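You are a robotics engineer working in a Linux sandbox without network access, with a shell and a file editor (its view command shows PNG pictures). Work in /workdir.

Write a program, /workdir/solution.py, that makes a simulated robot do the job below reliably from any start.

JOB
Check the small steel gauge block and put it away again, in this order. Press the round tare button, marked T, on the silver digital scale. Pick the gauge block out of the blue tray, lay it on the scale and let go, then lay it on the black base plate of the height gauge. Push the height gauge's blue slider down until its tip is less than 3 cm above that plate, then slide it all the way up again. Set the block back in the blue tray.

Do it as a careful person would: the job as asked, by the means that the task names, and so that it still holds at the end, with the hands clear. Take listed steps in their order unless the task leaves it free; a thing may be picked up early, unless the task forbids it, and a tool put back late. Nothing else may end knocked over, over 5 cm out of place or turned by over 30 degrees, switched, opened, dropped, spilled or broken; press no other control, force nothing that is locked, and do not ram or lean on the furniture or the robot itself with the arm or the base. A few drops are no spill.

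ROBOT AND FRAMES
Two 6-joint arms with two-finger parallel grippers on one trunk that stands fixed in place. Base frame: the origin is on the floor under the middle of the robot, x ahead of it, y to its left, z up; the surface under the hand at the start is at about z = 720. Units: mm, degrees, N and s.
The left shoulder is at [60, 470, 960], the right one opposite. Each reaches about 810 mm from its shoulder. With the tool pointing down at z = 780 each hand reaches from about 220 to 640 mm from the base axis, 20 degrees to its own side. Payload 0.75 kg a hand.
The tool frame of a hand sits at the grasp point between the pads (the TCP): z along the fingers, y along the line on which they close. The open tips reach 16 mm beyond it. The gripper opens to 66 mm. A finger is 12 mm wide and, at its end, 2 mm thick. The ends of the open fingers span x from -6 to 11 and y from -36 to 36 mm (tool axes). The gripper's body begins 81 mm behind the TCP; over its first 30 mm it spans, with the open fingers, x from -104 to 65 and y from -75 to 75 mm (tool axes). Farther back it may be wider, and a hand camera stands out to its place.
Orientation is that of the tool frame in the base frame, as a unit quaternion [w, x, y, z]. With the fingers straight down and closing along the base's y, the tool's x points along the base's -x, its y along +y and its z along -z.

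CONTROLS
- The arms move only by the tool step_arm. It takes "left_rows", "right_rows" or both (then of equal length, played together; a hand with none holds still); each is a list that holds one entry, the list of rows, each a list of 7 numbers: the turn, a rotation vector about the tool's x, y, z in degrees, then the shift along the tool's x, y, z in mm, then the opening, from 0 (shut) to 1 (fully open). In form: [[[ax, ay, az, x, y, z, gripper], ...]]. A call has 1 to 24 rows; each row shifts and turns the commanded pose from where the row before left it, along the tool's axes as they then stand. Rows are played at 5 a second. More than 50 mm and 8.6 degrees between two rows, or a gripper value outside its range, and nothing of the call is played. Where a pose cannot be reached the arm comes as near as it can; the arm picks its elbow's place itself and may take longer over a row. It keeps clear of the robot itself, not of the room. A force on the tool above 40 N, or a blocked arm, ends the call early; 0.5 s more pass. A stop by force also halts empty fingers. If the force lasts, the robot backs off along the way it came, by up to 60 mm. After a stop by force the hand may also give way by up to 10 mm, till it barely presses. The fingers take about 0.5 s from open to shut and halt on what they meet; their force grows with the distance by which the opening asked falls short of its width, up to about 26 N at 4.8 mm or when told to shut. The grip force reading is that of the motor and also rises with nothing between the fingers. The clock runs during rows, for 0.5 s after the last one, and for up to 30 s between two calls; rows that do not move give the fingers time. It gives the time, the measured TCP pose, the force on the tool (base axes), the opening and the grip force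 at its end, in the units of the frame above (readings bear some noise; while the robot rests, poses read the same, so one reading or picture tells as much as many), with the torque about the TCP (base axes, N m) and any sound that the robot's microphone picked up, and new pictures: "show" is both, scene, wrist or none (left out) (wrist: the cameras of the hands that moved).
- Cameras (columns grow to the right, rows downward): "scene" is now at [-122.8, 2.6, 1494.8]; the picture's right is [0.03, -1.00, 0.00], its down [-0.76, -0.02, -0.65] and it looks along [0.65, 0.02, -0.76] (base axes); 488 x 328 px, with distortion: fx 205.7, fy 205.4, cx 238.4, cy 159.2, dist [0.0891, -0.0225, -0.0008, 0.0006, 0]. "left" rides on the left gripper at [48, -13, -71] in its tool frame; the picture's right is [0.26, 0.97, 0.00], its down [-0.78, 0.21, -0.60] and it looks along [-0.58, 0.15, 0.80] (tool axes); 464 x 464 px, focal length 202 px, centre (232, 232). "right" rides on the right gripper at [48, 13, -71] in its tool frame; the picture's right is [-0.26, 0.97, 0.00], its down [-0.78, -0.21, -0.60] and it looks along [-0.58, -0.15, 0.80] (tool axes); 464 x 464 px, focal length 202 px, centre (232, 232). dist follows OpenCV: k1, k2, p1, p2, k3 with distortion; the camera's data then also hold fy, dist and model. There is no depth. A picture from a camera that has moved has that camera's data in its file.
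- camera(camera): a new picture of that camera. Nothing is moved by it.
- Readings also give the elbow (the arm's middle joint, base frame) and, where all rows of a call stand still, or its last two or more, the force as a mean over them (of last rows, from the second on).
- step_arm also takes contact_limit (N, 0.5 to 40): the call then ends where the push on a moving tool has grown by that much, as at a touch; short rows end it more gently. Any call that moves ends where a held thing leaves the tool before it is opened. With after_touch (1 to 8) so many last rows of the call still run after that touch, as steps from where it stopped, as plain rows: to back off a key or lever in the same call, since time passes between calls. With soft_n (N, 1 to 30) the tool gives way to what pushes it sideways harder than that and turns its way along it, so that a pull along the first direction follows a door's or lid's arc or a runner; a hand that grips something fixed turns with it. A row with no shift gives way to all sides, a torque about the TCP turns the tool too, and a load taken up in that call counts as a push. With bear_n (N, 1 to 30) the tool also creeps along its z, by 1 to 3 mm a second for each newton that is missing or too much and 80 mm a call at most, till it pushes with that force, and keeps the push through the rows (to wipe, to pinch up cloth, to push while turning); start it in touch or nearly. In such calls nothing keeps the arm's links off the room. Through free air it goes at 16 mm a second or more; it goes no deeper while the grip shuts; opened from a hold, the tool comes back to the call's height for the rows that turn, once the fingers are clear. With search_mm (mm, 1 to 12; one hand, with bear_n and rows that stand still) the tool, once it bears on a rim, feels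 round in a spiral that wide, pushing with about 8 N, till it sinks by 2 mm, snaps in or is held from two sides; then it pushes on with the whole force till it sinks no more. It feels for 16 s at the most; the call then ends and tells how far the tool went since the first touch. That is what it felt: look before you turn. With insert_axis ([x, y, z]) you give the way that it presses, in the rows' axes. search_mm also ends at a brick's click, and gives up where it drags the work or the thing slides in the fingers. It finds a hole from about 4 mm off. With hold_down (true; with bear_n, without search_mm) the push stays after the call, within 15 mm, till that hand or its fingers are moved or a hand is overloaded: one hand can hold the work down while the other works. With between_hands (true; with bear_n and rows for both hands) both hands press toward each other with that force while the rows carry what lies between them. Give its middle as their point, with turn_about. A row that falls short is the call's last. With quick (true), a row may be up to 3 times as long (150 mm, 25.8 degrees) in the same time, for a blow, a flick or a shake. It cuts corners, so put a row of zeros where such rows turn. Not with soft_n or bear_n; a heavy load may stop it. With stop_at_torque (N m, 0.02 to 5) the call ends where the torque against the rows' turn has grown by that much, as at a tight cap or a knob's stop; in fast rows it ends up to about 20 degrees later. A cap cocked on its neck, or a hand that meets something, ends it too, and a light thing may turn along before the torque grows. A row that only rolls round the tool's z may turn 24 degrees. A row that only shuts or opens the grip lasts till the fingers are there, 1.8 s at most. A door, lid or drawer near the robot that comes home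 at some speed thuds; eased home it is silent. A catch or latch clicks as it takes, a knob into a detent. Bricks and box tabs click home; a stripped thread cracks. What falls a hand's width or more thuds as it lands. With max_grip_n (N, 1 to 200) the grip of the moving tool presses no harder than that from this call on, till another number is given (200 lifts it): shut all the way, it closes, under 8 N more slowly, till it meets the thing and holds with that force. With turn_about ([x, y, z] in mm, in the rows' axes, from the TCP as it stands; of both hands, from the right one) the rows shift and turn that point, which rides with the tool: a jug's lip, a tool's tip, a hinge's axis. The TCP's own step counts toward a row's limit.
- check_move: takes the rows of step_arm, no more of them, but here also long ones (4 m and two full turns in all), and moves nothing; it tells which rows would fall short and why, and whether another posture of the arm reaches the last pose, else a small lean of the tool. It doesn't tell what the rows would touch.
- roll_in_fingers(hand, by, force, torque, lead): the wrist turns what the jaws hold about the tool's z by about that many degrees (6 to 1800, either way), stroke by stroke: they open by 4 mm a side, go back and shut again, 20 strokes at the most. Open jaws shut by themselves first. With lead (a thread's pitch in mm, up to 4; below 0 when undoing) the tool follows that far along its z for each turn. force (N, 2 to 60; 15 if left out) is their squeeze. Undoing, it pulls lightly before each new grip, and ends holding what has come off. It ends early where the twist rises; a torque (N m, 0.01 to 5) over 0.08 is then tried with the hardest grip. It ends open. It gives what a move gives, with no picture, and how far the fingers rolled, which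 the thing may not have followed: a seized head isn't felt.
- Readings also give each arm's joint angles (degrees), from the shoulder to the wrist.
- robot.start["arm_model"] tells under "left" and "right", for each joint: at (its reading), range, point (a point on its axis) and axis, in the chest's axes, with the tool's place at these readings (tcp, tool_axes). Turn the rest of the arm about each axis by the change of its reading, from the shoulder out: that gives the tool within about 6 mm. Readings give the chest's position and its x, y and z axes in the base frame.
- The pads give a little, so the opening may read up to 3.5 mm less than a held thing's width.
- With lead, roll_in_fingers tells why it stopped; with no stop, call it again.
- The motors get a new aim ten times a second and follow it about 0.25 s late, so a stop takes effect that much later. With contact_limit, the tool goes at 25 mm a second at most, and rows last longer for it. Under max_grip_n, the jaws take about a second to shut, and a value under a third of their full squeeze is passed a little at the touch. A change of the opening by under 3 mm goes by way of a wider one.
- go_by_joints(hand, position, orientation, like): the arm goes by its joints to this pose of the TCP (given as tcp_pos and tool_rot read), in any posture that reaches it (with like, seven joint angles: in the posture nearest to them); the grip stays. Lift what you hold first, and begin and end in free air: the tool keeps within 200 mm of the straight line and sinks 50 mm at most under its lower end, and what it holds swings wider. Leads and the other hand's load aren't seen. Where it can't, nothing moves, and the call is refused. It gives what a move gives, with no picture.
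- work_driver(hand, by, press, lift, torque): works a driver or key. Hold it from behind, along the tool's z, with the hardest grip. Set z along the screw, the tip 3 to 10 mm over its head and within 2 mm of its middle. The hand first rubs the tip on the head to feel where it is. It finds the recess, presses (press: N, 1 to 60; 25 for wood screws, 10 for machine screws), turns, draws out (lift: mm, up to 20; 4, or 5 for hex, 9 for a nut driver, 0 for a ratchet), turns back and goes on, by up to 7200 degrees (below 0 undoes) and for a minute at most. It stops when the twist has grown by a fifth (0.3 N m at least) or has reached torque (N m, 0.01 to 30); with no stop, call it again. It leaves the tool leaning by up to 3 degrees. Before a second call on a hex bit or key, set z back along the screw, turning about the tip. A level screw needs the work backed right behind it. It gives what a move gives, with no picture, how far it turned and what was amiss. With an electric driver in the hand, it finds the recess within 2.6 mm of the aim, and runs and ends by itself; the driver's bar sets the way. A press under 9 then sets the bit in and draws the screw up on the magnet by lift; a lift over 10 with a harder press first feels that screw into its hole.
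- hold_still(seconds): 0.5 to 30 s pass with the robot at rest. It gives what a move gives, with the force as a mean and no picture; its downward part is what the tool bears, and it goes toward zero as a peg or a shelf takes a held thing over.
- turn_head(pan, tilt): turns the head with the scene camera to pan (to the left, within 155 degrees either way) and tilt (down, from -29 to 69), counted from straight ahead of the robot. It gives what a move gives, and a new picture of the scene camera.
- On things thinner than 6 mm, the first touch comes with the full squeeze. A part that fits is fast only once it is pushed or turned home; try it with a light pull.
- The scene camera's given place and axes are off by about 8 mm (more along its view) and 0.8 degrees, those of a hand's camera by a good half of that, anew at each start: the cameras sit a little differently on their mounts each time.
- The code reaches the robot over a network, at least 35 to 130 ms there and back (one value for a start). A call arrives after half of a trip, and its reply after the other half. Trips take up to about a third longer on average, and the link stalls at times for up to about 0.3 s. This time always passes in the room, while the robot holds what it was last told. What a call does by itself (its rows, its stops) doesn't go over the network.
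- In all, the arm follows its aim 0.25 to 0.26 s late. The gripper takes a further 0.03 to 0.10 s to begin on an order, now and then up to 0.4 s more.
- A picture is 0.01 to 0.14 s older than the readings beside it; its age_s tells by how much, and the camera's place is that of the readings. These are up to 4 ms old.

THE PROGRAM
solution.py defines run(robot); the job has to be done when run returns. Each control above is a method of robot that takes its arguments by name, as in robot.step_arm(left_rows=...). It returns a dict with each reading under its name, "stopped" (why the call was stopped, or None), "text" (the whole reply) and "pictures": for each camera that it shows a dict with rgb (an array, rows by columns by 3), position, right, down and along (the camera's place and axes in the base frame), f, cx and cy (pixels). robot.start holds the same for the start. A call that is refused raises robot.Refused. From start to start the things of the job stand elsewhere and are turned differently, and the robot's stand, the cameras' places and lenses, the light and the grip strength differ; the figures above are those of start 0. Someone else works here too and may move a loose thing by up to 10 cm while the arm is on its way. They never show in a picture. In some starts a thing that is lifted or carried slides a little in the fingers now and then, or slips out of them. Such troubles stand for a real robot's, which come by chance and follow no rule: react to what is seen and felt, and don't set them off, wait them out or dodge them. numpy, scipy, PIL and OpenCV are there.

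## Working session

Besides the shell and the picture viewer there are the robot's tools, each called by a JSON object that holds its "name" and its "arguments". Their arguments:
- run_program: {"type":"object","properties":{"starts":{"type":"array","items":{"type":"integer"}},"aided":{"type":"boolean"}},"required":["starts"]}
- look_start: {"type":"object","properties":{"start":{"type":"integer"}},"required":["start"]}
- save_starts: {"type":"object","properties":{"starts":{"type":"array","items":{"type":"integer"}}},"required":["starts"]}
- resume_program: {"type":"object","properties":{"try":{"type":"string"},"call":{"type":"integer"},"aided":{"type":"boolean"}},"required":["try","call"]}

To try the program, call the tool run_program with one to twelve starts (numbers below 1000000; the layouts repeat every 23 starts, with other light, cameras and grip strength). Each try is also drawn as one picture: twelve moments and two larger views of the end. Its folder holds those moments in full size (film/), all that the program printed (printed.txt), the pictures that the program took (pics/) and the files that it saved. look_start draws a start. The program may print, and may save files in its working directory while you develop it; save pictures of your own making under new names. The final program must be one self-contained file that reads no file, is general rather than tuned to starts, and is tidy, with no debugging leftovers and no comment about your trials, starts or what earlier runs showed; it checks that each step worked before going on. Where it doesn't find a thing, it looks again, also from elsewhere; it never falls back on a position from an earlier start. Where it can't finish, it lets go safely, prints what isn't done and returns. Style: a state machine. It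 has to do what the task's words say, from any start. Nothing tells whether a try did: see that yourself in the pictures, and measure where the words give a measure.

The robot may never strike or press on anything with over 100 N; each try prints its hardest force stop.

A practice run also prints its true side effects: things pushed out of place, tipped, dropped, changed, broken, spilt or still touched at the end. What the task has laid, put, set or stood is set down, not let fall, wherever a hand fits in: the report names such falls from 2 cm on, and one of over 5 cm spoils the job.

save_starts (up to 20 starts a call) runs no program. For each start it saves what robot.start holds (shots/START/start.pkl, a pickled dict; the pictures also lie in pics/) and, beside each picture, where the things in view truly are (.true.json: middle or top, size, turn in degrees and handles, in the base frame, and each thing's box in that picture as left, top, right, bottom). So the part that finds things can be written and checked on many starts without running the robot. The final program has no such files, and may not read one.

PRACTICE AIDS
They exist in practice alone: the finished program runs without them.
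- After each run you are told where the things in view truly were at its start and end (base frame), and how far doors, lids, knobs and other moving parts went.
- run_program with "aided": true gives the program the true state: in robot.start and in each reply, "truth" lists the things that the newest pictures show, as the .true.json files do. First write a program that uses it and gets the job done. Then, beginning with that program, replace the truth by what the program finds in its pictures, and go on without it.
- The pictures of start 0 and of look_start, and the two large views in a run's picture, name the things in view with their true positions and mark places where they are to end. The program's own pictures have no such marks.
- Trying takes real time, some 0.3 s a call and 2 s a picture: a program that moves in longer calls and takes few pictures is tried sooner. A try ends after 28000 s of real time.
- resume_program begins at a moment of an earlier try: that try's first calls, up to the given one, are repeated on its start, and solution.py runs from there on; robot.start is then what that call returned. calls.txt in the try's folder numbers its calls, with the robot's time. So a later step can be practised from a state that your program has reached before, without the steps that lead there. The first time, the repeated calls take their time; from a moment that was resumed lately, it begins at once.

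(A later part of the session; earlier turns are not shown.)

```bash
cd /workdir; ls runs | tail -20; tail -30 runs/032_start9/trace.txt; echo ----; tail -30 runs/032_start9/printed.txt; ls runs/032_start9
```

```text
030_start5
030_start8
031_start0
031_start1
031_start16
031_start4
031_start5
031_start8
032_start10
032_start11
032_start14
032_start15
032_start17
032_start19
032_start2
032_start21
032_start22
032_start3
032_start6
032_start9
   #93 l 203.6 1 [465.6, -43.0, 767.3] miss [0.4, 3.2, 1.0] F [-13.7, 17.9, 5.9] w 43.9 0.0 j 58.9
   #94 l 204.6 1 [466.5, -46.0, 765.4] miss [1.3, 0.2, 1.5] F [-11.0, 14.7, 5.6] w 43.9 0.0 j 59.4
   #95 l 205.6 1 [466.1, -46.7, 763.0] miss [0.9, -0.5, 0.1] F [-14.5, 19.6, 4.0] w 43.9 0.0 j 59.9
   #96 l 206.5 1 [465.7, -46.7, 761.6] miss [0.5, -0.5, 1.1] F [-6.6, 8.2, 5.2] w 43.9 0.0 j 60.1
   #97 l 207.5 1 [466.5, -47.7, 761.5] miss [1.3, -1.5, 2.4] F [2.8, -2.5, 5.0] w 43.9 0.0 j 60.1
   #98 l 208.5 1 [465.5, -47.1, 759.0] miss [0.3, -0.9, 0.0] F [-8.5, 12.0, 4.5] w 43.7 0.1 j 60.1
  sink None miss [0.3, -0.9, -1.4]
   #99 l 210.1 0 [462.2, -49.9, 759.3] miss  F [-6.8, 7.6, 6.6] w 18.9 30.0 j 60.1
   #100 l 211.7 4 [457.2, -40.5, 771.2] miss [-5.0, 9.4, -33.8] F [9.1, -12.4, -10.2] w 18.9 30.0 j 58.2
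   #101 l 213.1 3 [462.6, -48.2, 803.5] miss [0.4, 1.7, -1.5] F [10.5, -14.9, -7.7] w 18.9 30.1 j 55.3
== lay 2 call 101
  DROP 3 [463.8, 60.5, 852.5]
   #103 l 216.7 0 [464.3, 60.8, 853.0] miss  F [7.6, -9.2, -6.3] w 0.0 25.3 j 34.8
!! the block slipped out of the fingers
== recover 2 call 103
== pick 2 call 103
== seek_block 2 call 103
   #104 l 219.0 6 [456.4, 72.4, 888.4] miss [-2.0, -0.2, 18.9] F [-16.8, 14.9, -1.7] w 0.0 25.4 j 40.7
   #105 l 220.0 1 [457.6, 71.5, 869.6] miss [-0.8, -1.1, 0.1] F [-15.9, 14.6, -0.9] w 0.0 26.5 j 43.6
   #106 l 222.2 0 [457.9, 72.2, 869.4] miss  F [4.3, -3.0, 1.2] w 66.1 0.1 j 43.7
   #107 l 223.0 0 [457.9, 72.1, 869.3] miss  F [3.9, -3.6, 1.4] w 66.1 0.0 j 43.7
  29sv OK tray 0.6 0.25 [353.1, 91.7, 720.0] -0.43 0.0 lv [-1.0, -0.8, 3.4]  1.5s
  30sb OK 0 0.48 0.64 [477.4, 9.2, 720.0] 97.5 0.0 lv [-1.0, -0.8, 3.4] None 10.9s
  carry inf None None None None
== drag 2 call 107
  plan_pull left (np.float64(-20.0), 20, 0) [12.6, 29.4, 0.0] 14.1s
   #108 l 251.7 6 [439.0, 28.4, 853.2] miss [0.8, 4.9, -16.0] F [-0.6, 0.6, -4.2] w 66.1 0.0 j 43.5
   #109 l 252.7 1 [438.6, 23.4, 861.5] miss [0.4, -0.1, -7.7] F [9.4, -12.2, -5.4] w 66.1 0.0 j 42.7
   #110 l 253.5 0 [438.5, 23.3, 861.8] miss  F [10.1, -11.4, -4.8] w 66.1 0.1 j 42.7
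  31sv OK scale 0.69 0.55 [470.8, -93.3, 720.0] -0.36 0.0 lv [-1.7, 0.2, 1.3]  0.9s
----
Could not lay the block down: the block slipped out of the fingers.
Could not lay the block down: the block slipped out of the fingers.
01ov.jpg
02ov.jpg
03ov.jpg
04sv.jpg
05sb.jpg
06sv.jpg
07fb.jpg
08fb.jpg
09fb.jpg
10sv.jpg
11sb.jpg
12sv.jpg
13fb.jpg
14fb.jpg
15sv.jpg
16fb.jpg
17sv.jpg
18fb.jpg
19fb.jpg
20fb.jpg
21sv.jpg
22tr.jpg
23sv.jpg
24fb.jpg
25sv.jpg
26fb.jpg
27fb.jpg
28fb.jpg
29sv.jpg
30sb.jpg
31sv.jpg
calls.txt
film
film.png
pics
printed.txt
solution.py
trace.txt
```

```bash
cd /workdir; wc -l src/*.py; cat src/j_job.py
```

```text
   93 src/a_head.py
  167 src/b_models.py
  286 src/d_vision.py
   54 src/e_camera.py
   80 src/f_arm.py
  173 src/g_hand.py
  176 src/h_bench.py
  282 src/i_plan.py
  463 src/j_job.py
 1774 total


# ---------------------------------------------------------------- the job

class State(enum.Enum):
    FIND = "find the tray, the scale and the height gauge"
    TARE = "press the tare button"
    PICK = "pick up the block"
    DRAG = "drag the block to where it can be picked up"
    LAY = "lay the block down"
    CHECK = "check where the block lies"
    TIP = "tip the standing block flat"
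    SLIDE_DOWN = "push the slider down"
    SLIDE_UP = "slide the slider up"
    CLEAR = "take the hands away"
    DONE = "done"


# The steps of the job, each with the state that begins it and the thing that the block goes to.
STEPS = [("find the things", State.FIND, None),
         ("press the tare button", State.TARE, None),
         ("lay the block on the scale", State.PICK, "scale"),
         ("lay the block on the base plate", State.PICK, "gauge"),
         ("push the slider down", State.SLIDE_DOWN, None),
         ("slide the slider up", State.SLIDE_UP, None),
         ("set the block back in the tray", State.PICK, "tray"),
         ("take the hands away", State.CLEAR, None)]
TRIES_A_STEP = 10
HEAD_POSES = [(0, 52), (30, 50), (-30, 50), (0, 40), (55, 55), (-55, 55)]


class Job:
    def __init__(self, robot):
        self.robot = robot
        self.hands = [Hand(robot, side) for side in ("left", "right")]
        self.hand = None
        self.bench = Bench()
        self.step = 0
        self.tries = collections.Counter()
        self.grip = None
        self.fork = None
        self.first_sight = None
        self.lost_at = None
        self.glances = []

    def run(self):
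        actions = {State.FIND: self.find, State.TARE: self.tare, State.PICK: self.pick, State.DRAG: self.drag,
                   State.LAY: self.lay, State.CHECK: self.check, State.TIP: self.tip,
                   State.SLIDE_DOWN: self.slide_down, State.SLIDE_UP: self.slide_up, State.CLEAR: self.clear}
        state = State.FIND
        while state is not State.DONE:
            self.tries[self.step, state] += 1
            if self.tries[self.step, state] > TRIES_A_STEP:
                self.give_up()
                return
            try:
                state = actions[state]()
            except (Trouble, self.robot.Refused) as trouble:
                print(f"Could not {state.value}: {trouble}.")
                state = self.recover()
        print("The job is done.")

    def next_step(self):
        self.step += 1
        return STEPS[self.step][1] if self.step < len(STEPS) else State.DONE

    @property
    def target(self):
        return STEPS[self.step][2]

    # ------------------------------------------------------------ moving and looking

    def park(self, hand):
        hand.travel(Pose((330, hand.arm.shoulder[1], 1120), pointing(0, 0)), self.bench.all())

    def use(self, hand):
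        """Make this the working hand, with the other one out of the way."""
        if self.hand not in (None, hand):
            self.park(self.hand)
        self.hand = hand

    def turn_head(self, pan, tilt):
        return head_view(self.robot.turn_head(pan=pan, tilt=tilt)["pictures"]["scene"])

    def look_over(self, names):
        """Find things with the head camera, turning the head until each has been seen well."""
        best = dict.fromkeys(names, 0.0)
        for pan, tilt in HEAD_POSES:
            view = self.turn_head(pan, tilt)
            self.first_sight = self.first_sight or view
            for name in [name for name in names if best[name] < SURE]:
                thing = self.bench.overview(view, name)
                if thing and thing.score > max(best[name], 0.3):
                    self.bench.update(name, thing)
                    best[name] = thing.score
            if min(best.values()) >= SURE:
                return
        if missing := [name for name in names if not best[name]]:
            raise Trouble(f"the {' and the '.join(missing)} did not show")

    def find_anew(self, name):
        """Doubt where a thing was taken to be, and search the whole bench for it."""
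        self.bench.mistakes[name].append(self.bench.things[name].place)
        if self.hand:
            self.park(self.hand)
        self.look_over([name])

    def look_at(self, name, pose):
        """Take the working hand to where it sees a working pose, and find the thing if the pose is at it."""
        for distance in (LOOK, LOOK + 70):
            _, vantage = cheapest(vantages(self.hand, self.bench, pose, distance), "a place to look from")
            self.hand.travel(vantage, self.bench.all())
            if not self.hand.laden and self.hand.opening < FULL_OPENING:
                self.hand.set_opening(FULL_OPENING)
            view = self.hand.view()
            if self.bench.survey(view, name) or self.bench.things[name].distance(pose.place) > 35:
                self.hand.level = view.level
                return view
        self.find_anew(name)
        raise Trouble(f"the {name} was not where it had been")

    def track(self, name):
        """Find a thing again from close by; tells whether it shows there."""
        view = self.hand.view()
        found = self.bench.track(view, self.bench.things[name], 16)
        if found is None or found.score < SURE:
            return False
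        self.bench.update(name, found)
        self.hand.level = view.level
        return True

    def aim_at(self, name, plan):
        """Look from near the pose that plan gives, until that pose holds still; returns the last plan."""
        for _ in range(3):
            try:
                hand, pose, choice = plan()
            except Trouble:
                self.find_anew(name)
                raise
            self.use(hand)
            before = self.bench.things[name]
            self.look_at(name, pose)
            after = self.bench.things[name]
            if norm(after.place - before.place) < 40 and abs(wrap(after.yaw - before.yaw)) < 12:
                break
        return choice

    # ------------------------------------------------------------ the states

    def find(self):
        for hand in self.hands:
            hand.mount.measure(self.robot.start["pictures"][hand.side], self.robot.start[f"{hand.side}_grip_width"])
            self.park(hand)
            hand.measure_mount()
        self.look_over(MODELS)
        self.hands = rank_hands(self.hands, self.bench)
        return self.next_step()

    def tare(self):
        def plan():
            hand, *style = plan_press(self.hands, self.bench)
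            return hand, button_pose(self.bench.things["scale"], *style), style

        def button():
            return button_pose(self.bench.things["scale"], *style)

        style = self.aim_at("scale", plan)
        hand = self.hand
        hand.opening = 0
        for height in (45, 16):
            hand.settle(button().raised(height), 2.5)
            if not self.track("scale"):
                raise Trouble("the scale was not where it had been")
        hand.settle(button().raised(10), 1.5)
        hand.sink(button(), 8, 8, click=True)
        pressed = hand.clicked
        if pressed:
            hand.move([hand.pose.raised(-3.5)])
        hand.settle(hand.pose.raised(60), 10, 15)
        if not pressed:
            raise Trouble("the button did not click")
        return self.next_step()

    def leads(self):
        """Place, reach and least proof of each look for the block: where it was, what has changed, the things."""
        tops = [self.bench.things[name].to_world(TOPS[name][0]) for name in TOPS]
        last = tops[0] if self.lost_at is None else self.lost_at
        yield last, 180, LIKELY
        self.park(self.hand)
        for place in changed_places(self.first_sight, self.turn_head(*HEAD_POSES[0]), last):
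            yield place, 80, FAINT
        for place in [last] + sorted(tops, key=lambda top: norm(top - last)):
            yield place, 180, FAINT

    def glance(self, place):
        """A view of a place from a new side, or None if no hand gets near it."""
        hand, pose = plan_glance(self.hands, self.bench, place, self.glances)
        if hand is None:
            return None
        self.glances.append(pose)
        self.use(hand)
        return self.look_at(self.bench.nearest(place), pose)

    def seek_block(self):
        """Follow the leads until the block shows plainly, or in two looks."""
        bench = self.bench
        for place, reach, least in self.leads():
            view = self.glance(place)
            if view and bench.spot_block(view, place, reach, least):
                if bench.block.score > PLAIN:
                    return
                view = self.glance(bench.block.place)
                if view and bench.spot_block(view, bench.block.place, 30, LIKELY):
                    return
                bench.forget_block()
        raise Trouble("the block did not show")

    def lose_block(self, why):
        self.lost_at = self.bench.block.place
        self.bench.forget_block()
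        return Trouble(why)

    def see_block(self, view, distance):
        """Find the block in the working hand's view; tells whether it lies within that distance of before."""
        before = self.bench.block
        if not self.bench.find_block(view):
            raise self.lose_block("the block was not where it had been")
        self.hand.level, after = view.level, self.bench.block
        return (after.model is before.model and norm(after.place - before.place) < distance
                and abs(wrap(after.yaw - before.yaw, 180)) < 12)

    def close_in(self, pose, heights):
        """Come down over a pose that goes with the block, and look at the block from each of these heights."""
        for height in heights:
            self.hand.settle(pose().raised(height), 2.5)
            if not self.see_block(self.hand.view(), 16):
                raise Trouble("the block has moved")

    def pick(self):
        bench = self.bench

        def grasp():
            return grip_pose(bench.block.place, heading + wrap(bench.block.yaw - heading, 90), tilt)

        if bench.block is None:
            self.seek_block()
        _, hand, tilt, quarter, opening = Carries(self.hands, bench, self.target).best(bench.block)
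        if hand is None:
            return State.DRAG
        heading = bench.block.yaw + 90 * quarter
        self.use(hand)
        if not self.see_block(self.look_at(bench.landmark, grasp()), 20):
            return State.PICK
        hand.opening = opening
        self.close_in(grasp, (48, 16))
        trail = hand.sink(grasp(), -1, 4)
        if trail is not None:
            if hand.pose.place[2] > grasp().place[2] + 4:
                raise Trouble("something holds the fingers up")
            hand.ease(trail)
        hand.set_opening(0)
        thickness = 2 * bench.block.model.half[1 - quarter % 2]
        if not -4.5 < hand.width - thickness < 0.7:
            hand.set_opening(opening)
            raise self.lose_block("the fingers did not get a proper hold")
        self.grip = Grip(bench.block.model, tilt, quarter, opening, hand.pose.place[2] - grasp().place[2])
        hand.laden, bench.block, self.glances = True, None, []
        hand.settle(hand.pose.raised(max(BENCH + 85 - hand.pose.place[2], 35)), 10, 10, step=15)
        return State.LAY

    def pull(self, hand, style, shift):
        """Put a fingertip on the block, if that is still where it was, and draw it along."""
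        bench = self.bench

        def touch():
            return drag_pose(bench.block, *style)

        self.use(hand)
        if not self.see_block(self.look_at(bench.landmark, touch()), 20):
            return
        self.close_in(lambda: touch().backed(45), [12])
        hand.set_opening(0)
        for distance in (20, 0):
            hand.settle(touch().backed(distance).raised(12), 2, 4)
        touched = hand.sink(touch(), 7, 5) is not None and hand.pose.place[2] < touch().place[2] + 6
        if touched:
            start = hand.pose
            hand.move(start.line_to(start.shifted(shift * (1 + 5 / norm(shift))), 4))
            bench.block = bench.block.moved(*(hand.pose.place - start.place)[:2])
        hand.settle(hand.pose.raised(12), 8)
        hand.settle(hand.pose.backed(45), 8, 12)
        if not touched:
            raise Trouble("the fingertip did not come down on the block")
        self.see_block(self.look_at(bench.landmark, touch()), 20)

    def drag(self):
        try:
            way = plan_drag(self.hands, self.bench, self.target)
        except Trouble as trouble:
            raise self.lose_block(trouble) from None
        self.pull(*way)
        return State.PICK

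    def tip(self):
        self.pull(*plan_tip(self.hands, self.bench))
        return State.CHECK

    def lay(self):
        bench, hand, grip, name = self.bench, self.hand, self.grip, self.target

        def plan():
            _, spot, heading = cheapest([plan_lay(hand, bench, name, grip.tilt, grip.quarter, grip.opening)], name)
            return hand, grip_pose(bench.things[name].to_world(spot), heading, grip.tilt), (spot, heading)

        def goal():
            return grip_pose(bench.things[name].to_world(spot), heading, grip.tilt).raised(grip.height)

        spot, heading = self.aim_at(name, plan)
        hand.settle(goal().raised(52), 4)
        if not self.track(name):
            before = goal()
            self.look_at(name, before)
            if norm(goal().place - before.place) > 15:
                raise Trouble(f"the {name} has moved")
            hand.settle(goal().raised(52), 4)
        hand.settle(goal().raised(14), 3)
        trail = hand.sink(goal(), 14, 4)
        if trail is None:
            raise Trouble("the block met nothing to lie on")
        hand.ease(trail)
        self.let_go()
        x, y, z = bench.things[name].to_world(spot)
        bench.block, bench.support = Thing(grip.model, x, y, heading - 90 * grip.quarter, z), name
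        hand.settle(hand.pose.raised(50), 8, 12)
        return State.CHECK

    def let_go(self):
        self.hand.laden = False
        self.hand.set_opening(self.grip.opening)

    def check(self):
        bench = self.bench
        self.see_block(self.look_at(bench.landmark, self.hand.pose.raised(-45)), 20)
        if not bench.lies_on(self.target, bench.block.place, BEDS):
            raise Trouble("the block lies beside its place")
        if bench.block.model is not BLOCK and self.tries[self.step, State.TIP] < 3:
            return State.TIP
        return self.next_step()

    def fork_at(self, travel):
        return fork_pose(self.bench.things["gauge"], travel, *self.fork)

    def read_slider(self):
        view = self.hand.view()
        travel = self.bench.measure_slider(view)
        if travel is None:
            raise Trouble("the slider did not show")
        self.hand.level = view.level
        return travel

    def fork_slider(self):
        """Put the fingers above and below the slider's tab; returns how far it is down."""
        def plan():
            hand, self.fork = plan_fork(self.hands, self.bench)
            return hand, self.fork_at(self.bench.things["gauge"].travel), None

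        self.aim_at("gauge", plan)
        travel = self.read_slider()
        self.hand.opening = 50
        for distance in (60, 36):
            self.hand.settle(self.fork_at(travel).backed(distance), 2.5, 4)
            travel = self.read_slider()
        self.hand.settle(self.fork_at(travel).backed(12), 2.5, 5, step=8)
        self.hand.settle(self.fork_at(travel), 2.5, 5, step=8)
        return travel

    def stroke(self, path):
        """Move the forked fingers, and reckon how far that takes the slider."""
        gauge, play = self.bench.things["gauge"], fork_play(self.fork.tilt)
        try:
            self.hand.move(path)
        finally:
            middle = self.fork_at(0).place[2] - self.hand.pose.place[2]
            gauge.travel = float(np.clip(np.clip(gauge.travel, middle - play, middle + play), 0, STROKE))

    def leave_slider(self):
        self.hand.set_opening(FULL_OPENING)
        middle, self.fork = self.fork_at(self.bench.things["gauge"].travel), None
        for distance in (7, 15, 24, 36, 60):
            self.hand.move(self.hand.pose.line_to(middle.backed(distance), 8))

    def slide_down(self):
        start = self.fork_slider()
        self.hand.set_opening(FORK_OPENING)
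        end = SLIDE + fork_play(self.fork.tilt)
        for travel in [*stages(start, end, 20), end]:
            self.stroke(self.hand.pose.line_to(self.fork_at(travel), 7))
        self.hand.set_opening(FULL_OPENING)
        height = TIP[2] - self.read_slider() - PLATE_TOP
        if height > 26:
            raise Trouble(f"the tip is still {height:.0f} mm above the plate")
        return self.next_step()

    def slide_up(self):
        start = self.bench.things["gauge"].travel if self.fork else self.fork_slider()
        hand, gauge = self.hand, self.bench.things["gauge"]
        start -= fork_play(self.fork.tilt) - 3
        hand.set_opening(FORK_OPENING)
        for _ in range(3):
            if hand.pose.place[2] < self.fork_at(start).place[2] - 9:
                self.stroke(hand.pose.line_to(self.fork_at(start), 8))
        top = -fork_play(90) - 3
        for travel in [*stages(start, top + 8, 18), top + 3, top, top]:
            tilt = lifting_tilt(hand, gauge, travel, self.fork.bearing, self.fork.roll, hand.joints(hand.pose)[1])
            self.fork = self.fork._replace(tilt=tilt)
            self.stroke(hand.pose.line_to(self.fork_at(travel), 6))
            if gauge.travel < 3 and hand.finger_force > 4.5:
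                break
        for _ in range(3):
            if hand.finger_force > 3.5:
                hand.move([hand.pose.raised(-6)])
        self.leave_slider()
        travel = self.read_slider()
        if travel > 2:
            raise Trouble(f"the slider is still {travel:.0f} mm down")
        return self.next_step()

    def clear(self):
        self.park(self.hand)
        return self.next_step()

    # ------------------------------------------------------------ troubles

    def recover(self):
        """Back the working hand away from what it was at; returns the state to go on in."""
        hand = self.hand
        if hand is not None:
            if hand.laden and hand.width < 5:
                hand.laden, self.lost_at = False, hand.pose.to_world(PAD) * (1, 1, 0) + BENCH * EZ
            with contextlib.suppress(Trouble, self.robot.Refused):
                if self.fork:
                    self.leave_slider()
                elif hand.pose.place[2] < BENCH + 100:
                    hand.settle(hand.pose.raised(BENCH + 100 - hand.pose.place[2]), 10, 12)
            self.fork = None
        return State.LAY if hand is not None and hand.laden else STEPS[self.step][1]

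    def give_up(self):
        """Set down what is held, take the hands away and say what is left undone."""
        self.recover()
        with contextlib.suppress(Trouble, self.robot.Refused):
            if self.hand is not None and self.hand.laden:
                self.hand.sink(self.hand.pose.raised(BENCH + 15 - self.hand.pose.place[2]), 10, 4)
                self.let_go()
                self.recover()
        with contextlib.suppress(Trouble, self.robot.Refused):
            if self.hand is not None:
                self.park(self.hand)
        print("Not done: " + "; ".join(step[0] for step in STEPS[self.step:]) + ".")


def run(robot):
    Job(robot).run()
```

```bash
cd /workdir; cat src/h_bench.py src/i_plan.py
```

```text
# ---------------------------------------------------------------- what is known of the bench

FINE = (9, 6, 4, 3, 2, 1.5)
SURE = 0.42
# Proofs of a block: worth a second look, enough where it is expected, enough anywhere.
FAINT, LIKELY, PLAIN = 0.14, 0.23, 0.36


def plane(reach, step):
    return grid(span(reach, step), span(reach, step), [0])


def best_fit(view, tries, spread, level_spread, reaches, others=()):
    """The best (thing, level) that these tries lead to, or (None, None); a steep level is less likely."""
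    fits = [view.fit([guess], [spread], level, level_spread, reaches, others) for guess, level in tries]
    return max(((things[0], level) for things, level in fits), default=(None, None),
               key=lambda fit: fit[0].evidence - (norm(fit[1][:2]) / 60) ** 2)


def head_view(picture):
    """The view of the head camera, blind where the robot's own platform is."""
    eye = np.array(picture["position"], float)
    view = View(picture, axes_of(picture), eye, eye)
    platform = cv2.convexHull(view.pixels(grid((-100, 182), (-620, 620), [835])).astype(np.int32))
    view.clear &= cv2.fillConvexPoly(np.zeros(view.clear.shape, np.uint8), platform, 1) == 0
    return view


def changed_places(before, after, centre):
    """The three places about a centre where two views of the head camera differ most."""
    old, new = (view.channels[0] - np.median(view.channels[0]) for view in (before, after))
    change = np.maximum(np.maximum(new - cv2.dilate(old, None), cv2.erode(old, None) - new), 0)
    places = plane(400, 5) + (centre[0], centre[1], BENCH + 15)
    weights = after.sample(cv2.GaussianBlur(change, (0, 0), 1.5) * after.clear, after.pixels(places))
    weights *= ramp(np.linalg.norm(places - centre, axis=1), 500, 120)
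    for _ in range(3):
        place = places[weights.argmax()]
        weights[np.linalg.norm(places - place, axis=1) < 70] = 0
        yield place


class Bench:
    """The things as last seen, and the block with the name of what it lies on."""

    def __init__(self):
        self.things = {}
        self.block = self.support = None
        self.mistakes = collections.defaultdict(list)

    def all(self, but=None):
        return [thing for name, thing in self.things.items() if name != but]

    def trust(self, name, thing):
        """Lowered for each time that the named thing was taken to be there, and was not."""
        return 0.85 ** sum(norm(place - thing.place) < 25 for place in self.mistakes[name])

    def nearest(self, place):
        return min(self.things, key=lambda name: self.things[name].distance(place))

    @property
    def landmark(self):
        """The name of the thing that the block's place is reckoned from."""
        return self.support or self.nearest(self.block.place)

    def update(self, name, thing):
        if self.block and name == self.landmark:
            old = self.things[name]
            x, y, z = thing.to_world(old.to_local(self.block.place))
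            self.block = Thing(self.block.model, x, y, self.block.yaw + thing.yaw - old.yaw, z)
        self.things[name] = thing

    def overview(self, view, name):
        """The best match for a thing on the whole bench, facing the robot and clear of the others; or None."""
        shifts = grid(np.arange(170, 850, 14), span(750, 14), [0])
        guess = Thing(MODELS[name], 0, 0, 0, travel=self.things[name].travel if name in self.things else 0)
        for other in self.all(but=name):
            shifts = shifts[other.distance(guess.place + shifts) > 40]
        found = []
        for guess, level in view.search(guess, shifts, span(90, 7.5), [view.level], 2, 20, by_surface=True):
            (thing,), level = view.fit([guess], [(20, 20, 10, 5)], level, (0.5, 0.5, 8), (4, 3, 2, 1.5, 1))
            thing.score = view.proof(thing, level) * self.trust(name, thing)
            found.append(thing)
        return max(found, key=lambda thing: thing.score, default=None)

    def survey(self, view, name):
        """Find a thing near where it was, and the view's level with it; tells whether it was found."""
        guess, others = self.things[name], self.all(but=name)
        like_before, any_level = view.level + plane(3, 3), grid(span(6, 3), span(6, 3), (0, 8))
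        tries = [(guess, view.level)]
        for reach, angle, levels in ((42, 6, like_before), (42, 6, any_level), (140, 30, like_before)):
            tries += view.search(guess, plane(reach, 6), span(angle, 5), levels, 4, 5)
            best, level = best_fit(view, tries, (30, 30, 8, 4), (4, 4, 12), FINE, others)
            if best.score > SURE + 0.06:
                break
            tries = [(best, level)]
        if best.score < SURE or best.seen < 0.15:
            return False
        found = {name: best}
        for other in [key for key in self.things if key != name]:
            tries = view.search(self.things[other], plane(54, 6), span(4, 4), [level], 4, 3)
            thing, _ = best_fit(view, tries, (20, 20, 5, 0), (3, 3, 6), FINE, list(found.values()))
            if thing and thing.score > SURE and thing.seen > 0.25:
                found[other] = thing
        things, view.level = view.fit(list(found.values()), [(15, 15, 3, 0)] * len(found), level, (4, 4, 12), FINE[1:])
        if things[0].score < best.score - 0.1:
            found, things, view.level = {name: best}, [best], level
        for key, thing in zip(found, things):
            self.update(key, thing)
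        return True

    def track(self, view, thing, reach):
        """The thing found again within reach of where it was, and the view's level with it; or None."""
        tries = view.search(thing, plane(reach, 2), span(8, 4), [view.level], 2, 4) + [(thing, view.level)]
        others = [other for other in self.all() if other is not thing]
        found, level = best_fit(view, tries, (8, 8, 5, 0), (0.7, 0.7, 4), FINE[2:], others)
        if found.score < 0.34 or found.evidence < 0.04 or norm(found.place - thing.place) > reach + 2:
            return None
        view.level = level
        return found

    def measure_slider(self, view):
        """How far the slider is down, from the view of the gauge; None if it doesn't show."""
        gauge = self.things["gauge"]
        guesses = [gauge.moved(dtravel=travel - gauge.travel) for travel in np.arange(-3, STROKE + 4, 3)]
        guesses.sort(key=lambda guess: -view.rate(guess, plane(8, 2), view.level, 3).max())
        tilts = view.level + grid(span(4, 2), span(4, 2), [0])
        tries = [(guess, view.level) for guess in guesses[:3]]
        tries += [t for guess in guesses[:2] for t in view.search(guess, plane(12, 3), span(3, 3), tilts, 3, 2)]
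        found, level = best_fit(view, tries, (10, 10, 4, 6), (3, 3, 6), FINE[1:])
        if found.score < SURE:
            return None
        view.level = level
        self.update("gauge", found)
        return found.travel

    def spot_block(self, view, centre, reach, least):
        """Take the clearest block about a place, lying on anything in any way, if its proof is at least that."""
        rest, found = view.apart_from(self.all()), []
        for support, model in itertools.product([*self.things, None], BLOCK_LIES):
            guess = Thing(model, centre[0], centre[1], 0, BENCH + (TOPS[support][0][2] if support else 0))
            shifts = plane(reach, 3)
            shifts = shifts[self.lies_on(support, guess.place + shifts)]
            if not len(shifts):
                continue
            for guess, level in rest.search(guess, shifts, np.arange(0, 180, 10), [view.level], 2, 8, by_surface=True):
                (block,), level = rest.fit([guess], [(5, 5, 8, 0)], level, (0, 0, 2), FINE[2:], self.all())
                block.score = rest.block_proof(block, level, self.all()) * self.trust("block", block)
                found.append((block.score * (1 if model is BLOCK else 0.85), block, support))
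        score, block, support = max(found, key=lambda option: option[0], default=(0, None, None))
        if score >= least:
            self.block, self.support = block, support
        return score >= least

    def find_block(self, view):
        """Look for the block where it was, which needs little proof, and else all about; tells whether it shows."""
        rest, centre = view.apart_from(self.all()), self.block.place
        block = self.track(rest, self.block, 14)
        if not (block and block.evidence > 0.07 and rest.likeness(block)[0] > 0.4
                and self.lies_on(self.support, block.place)):
            return self.spot_block(view, centre, 130, (LIKELY + PLAIN) / 2)
        proof = rest.block_proof(block, rest.level, self.all())
        if proof > PLAIN or not self.spot_block(view, centre, 130, max(PLAIN, proof + 0.15)):
            self.block, view.level = block, rest.level
        return True

    def forget_block(self):
        self.mistakes["block"].append(self.block.place)
        self.block = None

    def lies_on(self, support, places, areas=TOPS):
        if support is None:
            return np.all([thing.distance(places + 2 * EZ) > 4 for thing in self.all()], axis=0)
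        centre, half = areas[support]
        return (np.abs(self.things[support].to_local(places) - centre)[..., :2] < half).all(-1)


# ---------------------------------------------------------------- choosing poses

TILTS = (8, 14, 20, 25, 30, 36, 42)
TIP_GAP = 3.5
SLIDE = 70.0
FORK_OPENING = 30.0
LOOK = 130.0
# How the block is held: its model, the tool's tilt, quarter turns, opening and height over the planned one.
Grip = collections.namedtuple("Grip", "model tilt quarter opening height")
# How the fingers straddle the slider's tab: their heading from the gauge's, their tilt and their roll.
Fork = collections.namedtuple("Fork", "bearing tilt roll")


def grip_pose(place, heading, tilt):
    """The pads over a place on a level surface, with the fingertips just clear of it."""
    rot = pointing(heading, tilt)
    pose = Pose(place - rot @ PAD, rot)
    return pose.raised(place[2] + TIP_GAP - pose.to_world(TIP_CORNERS)[:, 2].min())


def touch_pose(point, heading, tilt):
    """The foremost corner of the shut fingers on a point."""
    rot = pointing(heading, tilt)
    return Pose(point - rot @ (TIP_CORNERS[1] - 1.5 * EX), rot)


def button_pose(scale, heading, tilt):
    return touch_pose(scale.to_world(BUTTON), heading, tilt)


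def drag_pose(block, heading, tilt, share):
    """A fingertip on the block's top, that share of the way from its middle to its near edge."""
    half, back = block.model.half, yawed(heading - block.yaw) @ -EX
    edge = back / np.abs(back / half).max()
    return touch_pose(block.to_world(half * (0, 0, 2) + share * edge), heading, tilt)


def fork_pose(gauge, travel, bearing, tilt, roll):
    """The fingers above and below the slider's tab, when it is that far down."""
    rot = pointing(gauge.yaw + bearing, tilt, roll)
    tab = gauge.to_world(TAB - 2 * EY - travel * EZ)
    return Pose(tab - rot @ (FINGERTIP - 7 * EZ), rot)


def fork_play(tilt):
    """How far the forked fingers move from the middle before one of them meets the tab."""
    pitch = math.radians(abs(90 - tilt))
    return (FORK_OPENING / 2 - 10 * math.sin(pitch)) / math.cos(pitch) - TAB_HALF[2]


def lifting_tilt(hand, gauge, travel, bearing, roll, slope):
    """The fork's tilt at that travel for a given slope of the upper arm.

    Far out the shoulder can hold the slider's weight but not raise it, so the wrist does the lifting.
    """
    tilts = np.arange(110, 45, -8)
    slopes = [hand.joints(fork_pose(gauge, travel, bearing, tilt, roll))[1] for tilt in tilts]
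    return float(np.interp(slope, np.maximum.accumulate(slopes), tilts))


def wrist_cost(hand, pose):
    twist, _, roll = hand.joints(pose)[3:]
    return (twist / 120) ** 2 + (roll / 120) ** 2


def cheapest(options, what):
    """The option, a tuple that begins with its cost, that costs least."""
    best = min(options, key=lambda option: option[0], default=(math.inf,))
    if best[0] == math.inf:
        raise Trouble(f"no hand can get at {what}")
    return best


def vantage_cost(hand, bench, pose):
    """What it takes to look from a pose; a thing last seen from afar may stand nearer than it seemed."""
    points = hand.outline(pose, FULL_OPENING)
    room = min(thing.distance(points).min() for thing in bench.all())
    return math.inf if room < 30 else hand.strain([pose], bench.all(), FULL_OPENING) + 6 * ramp(room, 48, 30)


def vantages(hand, bench, pose, distance):
    """Costs and poses, about that far off a working pose, from which the hand's camera sees it."""
    for back, up in ((1, 0), (0.7, 0.4), (0.4, 0.7), (0, 0.9), (0.6, 0), (0, 0.6)):
        vantage = pose.backed(back * distance).raised(up * distance)
        yield vantage_cost(hand, bench, vantage) + 3 * (1 - back), vantage


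def work_cost(hand, bench, way, opening):
    """The strain of a way that begins at a working pose; infinite too if the hand cannot look there first."""
    cost = hand.strain(way, bench.all(), opening)
    in_sight = cost < math.inf and any(option[0] < math.inf for option in vantages(hand, bench, way[0], LOOK))
    return cost if in_sight else math.inf


def plan_press(hands, bench):
    """Hand, heading and tilt for the tare button."""
    def options():
        for hand, tilt, heading in itertools.product(hands, TILTS, span(120, 15)):
            pose = button_pose(bench.things["scale"], heading, tilt)
            cost = hand.strain([pose.raised(-8), pose.raised(45)], bench.all(but="scale"), 0)
            yield cost + (tilt / 25) ** 2 + wrist_cost(hand, pose), hand, heading, tilt

    return cheapest(options(), "the tare button")[1:]


def tip_room(bench, pose, opening):
    """How near the fingers pass to a wall on their way down to a pose."""
    points = hand_points(round(opening))
    points = pose.to_world(points[points[:, 2] > -30])
    floor = points[:, 2].min()
    points = np.vstack([points + height * EZ for height in range(0, 40, 6)])
    return clearances(points[points[:, 2] > floor + 7], bench.all(), 0).min()


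def grip_cost(hand, bench, pose, opening):
    """What it takes to bring the open fingers down to a pose, with no wall at or between them, nor the button."""
    room = tip_room(bench, pose, opening)
    between = pose.to_world(PAD + np.outer(span(opening / 2, 2), EY))
    if room < 6 or clearances(between, bench.all(), 0).min() < 2:
        return math.inf
    tips = pose.to_world(grid((-1, 10), (-opening / 2 - 1, opening / 2 + 1), [16]))
    button = np.linalg.norm(tips - bench.things["scale"].to_world(BUTTON), axis=1).min()
    if button < 14:
        return math.inf
    return work_cost(hand, bench, [pose, pose.raised(45)], opening) + 4 * ramp(room, 10, 6) + 4 * ramp(button, 24, 14)


def hidden_share(hand, bench, block, pose):
    """How much of the block the things hide from the hand's camera at a pose."""
    points = block.to_world(grid((-1, 0, 1), (-1, 0, 1), [2]) * block.model.half)
    return np.any([thing.hides(points, pose.to_world(hand.mount.eye)) for thing in bench.all()], axis=0).mean()


def grasp_options(hand, bench, block, tilt):
    """Ways to grip the block: cost, quarter turns from its long axis, opening."""
    for quarter in range(4):
        pose = grip_pose(block.place, block.yaw + 90 * quarter, tilt)
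        if hand.arm.spare(hand.joints(pose)) > 1 and hidden_share(hand, bench, block, pose.raised(16)) < 0.2:
            for play in (24, 14):
                opening = 2 * block.model.half[1 - quarter % 2] + play
                cost = grip_cost(hand, bench, pose, opening) + wrist_cost(hand, pose)
                yield cost + 0.6 * (quarter % 2) + (24 - play) / 8, quarter, opening


def lay_options(hand, bench, name, tilt, quarter, opening):
    """Ways to lay the block on a thing: cost, place on the thing, heading."""
    thing, (centre, half) = bench.things[name], BEDS[name]
    free_x, free_y = np.subtract(half, 26)
    toward = thing.place - hand.arm.shoulder
    headings = math.degrees(math.atan2(toward[1], toward[0])) + span(60, 20)
    if name == "tray":
        headings = thing.yaw + 90 * quarter + np.array([0, 180, 20, -20, 160, 200, 90, 270])
    for shift, heading in itertools.product(grid(span(free_x, free_x / 2), span(free_y, free_y / 2), [0]), headings):
        pose = grip_pose(thing.to_world(centre + shift), heading, tilt)
        askew = abs(wrap(heading - 90 * quarter - thing.yaw, 180)) / 20 if name == "tray" else 0
        under_tip = 3 * ramp(norm((centre + shift - TIP)[:2]), 34, 20) if name == "gauge" else 0
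        cost = (norm(shift) / 50) ** 2 + askew + under_tip + wrist_cost(hand, pose)
        yield cost, pose, centre + shift, heading


def plan_lay(hand, bench, name, tilt, quarter, opening):
    """The best way to lay the block on a thing: cost, place on the thing, heading."""
    best = (math.inf, None, None)
    for cost, pose, spot, heading in sorted(lay_options(hand, bench, name, tilt, quarter, opening), key=lambda o: o[0]):
        if cost < best[0]:
            cost += grip_cost(hand, bench, pose, opening)
            if cost < best[0]:
                best = cost, spot, heading
    return best


class Carries:
    """The ways to carry the block to the named thing; the first of the hands is preferred."""

    def __init__(self, hands, bench, name):
        self.hands, self.bench = hands, bench
        self.lay_cost = functools.cache(lambda hand, *grip: plan_lay(hand, bench, name, *grip)[0])

    def best(self, block):
        """Cost, hand, tilt, quarter turns and opening with which the block can be both picked and laid."""
        options = [(math.inf, None, None, None, None)]
        for (rank, hand), tilt in itertools.product(enumerate(self.hands), TILTS):
            cost, *grip = min(grasp_options(hand, self.bench, block, tilt), default=(math.inf,))
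            if cost < math.inf:
                cost += self.lay_cost(hand, tilt, *grip) + (tilt / 35) ** 2 + 6 * rank
                options.append((cost, hand, tilt, *grip))
        return min(options, key=lambda option: option[0])


def free_shifts(bench, distance):
    """The shifts of that length which the block can make on what it lies on."""
    block = bench.block
    ring = block.to_world(grid(span(1, 0.5), span(1, 1), [0]) * block.model.half + 8 * EZ)
    for angle in bench.things[bench.landmark].yaw + np.arange(0, 360, 22.5):
        shift = distance * yawed(angle) @ EX
        room = [clearances(ring + share * shift, bench.all(), 0).min() for share in np.linspace(0, 1, 9)]
        if min(room) > min(room[0], 2) - 2 and bench.lies_on(bench.support, block.place + shift, BEDS):
            yield shift


def plan_pull(hands, bench, rounds):
    """Hand, touch and shift for a fingertip on the block, from the first list of (cost, shift) that allows one."""
    block = bench.block

    def way_cost(hand, way):
        cost = work_cost(hand, bench, way, 0)
        return cost if cost == math.inf else cost + 12 * ramp(min(tip_room(bench, p, 0) for p in way), 8, -1) ** 2

    def touches():
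        styles = [(tilt, 0) for tilt in (3, *TILTS)] + [(TILTS[-1], 0.55)]
        for (rank, hand), (tilt, share), heading in itertools.product(enumerate(hands), styles, span(140, 20)):
            pose = drag_pose(block, heading, tilt, share)
            way = [pose, pose.raised(12), pose.raised(12).backed(45)]
            cost = way_cost(hand, way) + wrist_cost(hand, pose) + (tilt / 30) ** 2 + 3 * share + 3 * rank
            yield cost + 8 * hidden_share(hand, bench, block, way[-1]), hand, (heading, tilt, share)

    def options(shift_cost, shift):
        for cost, hand, touch in best_touches if shift_cost < math.inf else ():
            way = [drag_pose(block, *touch).shifted(shift * i / 3) for i in (3, 2, 1)]
            yield cost + shift_cost + way_cost(hand, way), hand, touch, shift

    best_touches = sorted(touches(), key=lambda touch: touch[0])[:12]
    for shifts in rounds:
        if found := [option for shift in shifts for option in options(*shift) if option[0] < math.inf]:
            break
    return cheapest(found, "the block")[1:]


def plan_drag(hands, bench, name):
    """The pull that drags the block to where it can be picked up and carried to the named thing."""
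    carries = Carries(hands, bench, name)
    return plan_pull(hands, bench, ([(carries.best(bench.block.moved(*shift[:2]))[0], shift)
                                     for shift in free_shifts(bench, distance)] for distance in (32, 55, 85, 125)))


def plan_tip(hands, bench):
    """The pull that tips a standing block onto a broad face, toward the middle of what it stands on."""
    block, middle = bench.block, bench.things[bench.support].to_world(BEDS[bench.support][0])
    shifts = [side * (block.model.half[2] + 10) * yawed(block.yaw) @ EY for side in (1, -1)]
    return plan_pull(hands, bench, [[(norm(block.place + shift - middle) / 5, shift) for shift in shifts]])


def rank_hands(hands, bench):
    """The hands, with the one first that best reaches all three places of the block."""
    return sorted(hands, key=lambda hand: sum(
        min(min(plan_lay(hand, bench, name, tilt, 0, 44)[0] + (tilt / 35) ** 2 for tilt in TILTS[::2]), 50)
        for name in BEDS))


def plan_fork(hands, bench):
    """Hand, and bearing, tilt and roll, for pushing the slider down and lifting it again."""
    gauge = bench.things["gauge"]

    def strain(hand, travel, *style):
        pose = fork_pose(gauge, travel, *style)
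        things = bench.all(but="gauge") + [gauge.moved(dtravel=travel - gauge.travel)]
        return hand.strain([pose, pose.backed(70)], things, 50)

    def options():
        for hand, bearing, tilt, roll in itertools.product(hands, range(0, 101, 10), (55, 62, 70, 78), (90, -90)):
            cost = sum(strain(hand, travel, bearing, tilt, roll) for travel in (SLIDE + 12, -12))
            if cost < math.inf:
                lowest = fork_pose(gauge, SLIDE - 5, bearing, tilt, roll)
                last_tilt = lifting_tilt(hand, gauge, -15, bearing, roll, hand.joints(lowest)[1])
                cost += strain(hand, -15, bearing, last_tilt, roll) + wrist_cost(hand, lowest) / 2
                yield cost + ((tilt - 72) / 15) ** 2 + ((bearing - 50) / 60) ** 2, hand, Fork(bearing, tilt, roll)

    return cheapest(options(), "the slider")[1:]


def plan_glance(hands, bench, place, tried):
    """Hand and pose from which to look for the block about a place, other than from the tried directions."""
    options = [(math.inf, None, None)]
    for (rank, hand), tilt, heading in itertools.product(enumerate(hands), TILTS[::2], span(90, 30)):
        pose = grip_pose(place, heading, tilt)
        cost = vantage_cost(hand, bench, pose.backed(LOOK)) + wrist_cost(hand, pose)
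        cost += sum(6 * ramp(norm(pose.backed(200).place - old.backed(200).place), 120, 0) for old in tried)
        cost += 8 * hidden_share(hand, bench, Thing(BLOCK, place[0], place[1], 0, place[2]), pose.backed(LOOK))
        options.append((cost + (tilt / 25) ** 2 + 3 * rank, hand, pose))
    return min(options, key=lambda option: option[0])[1:]
```

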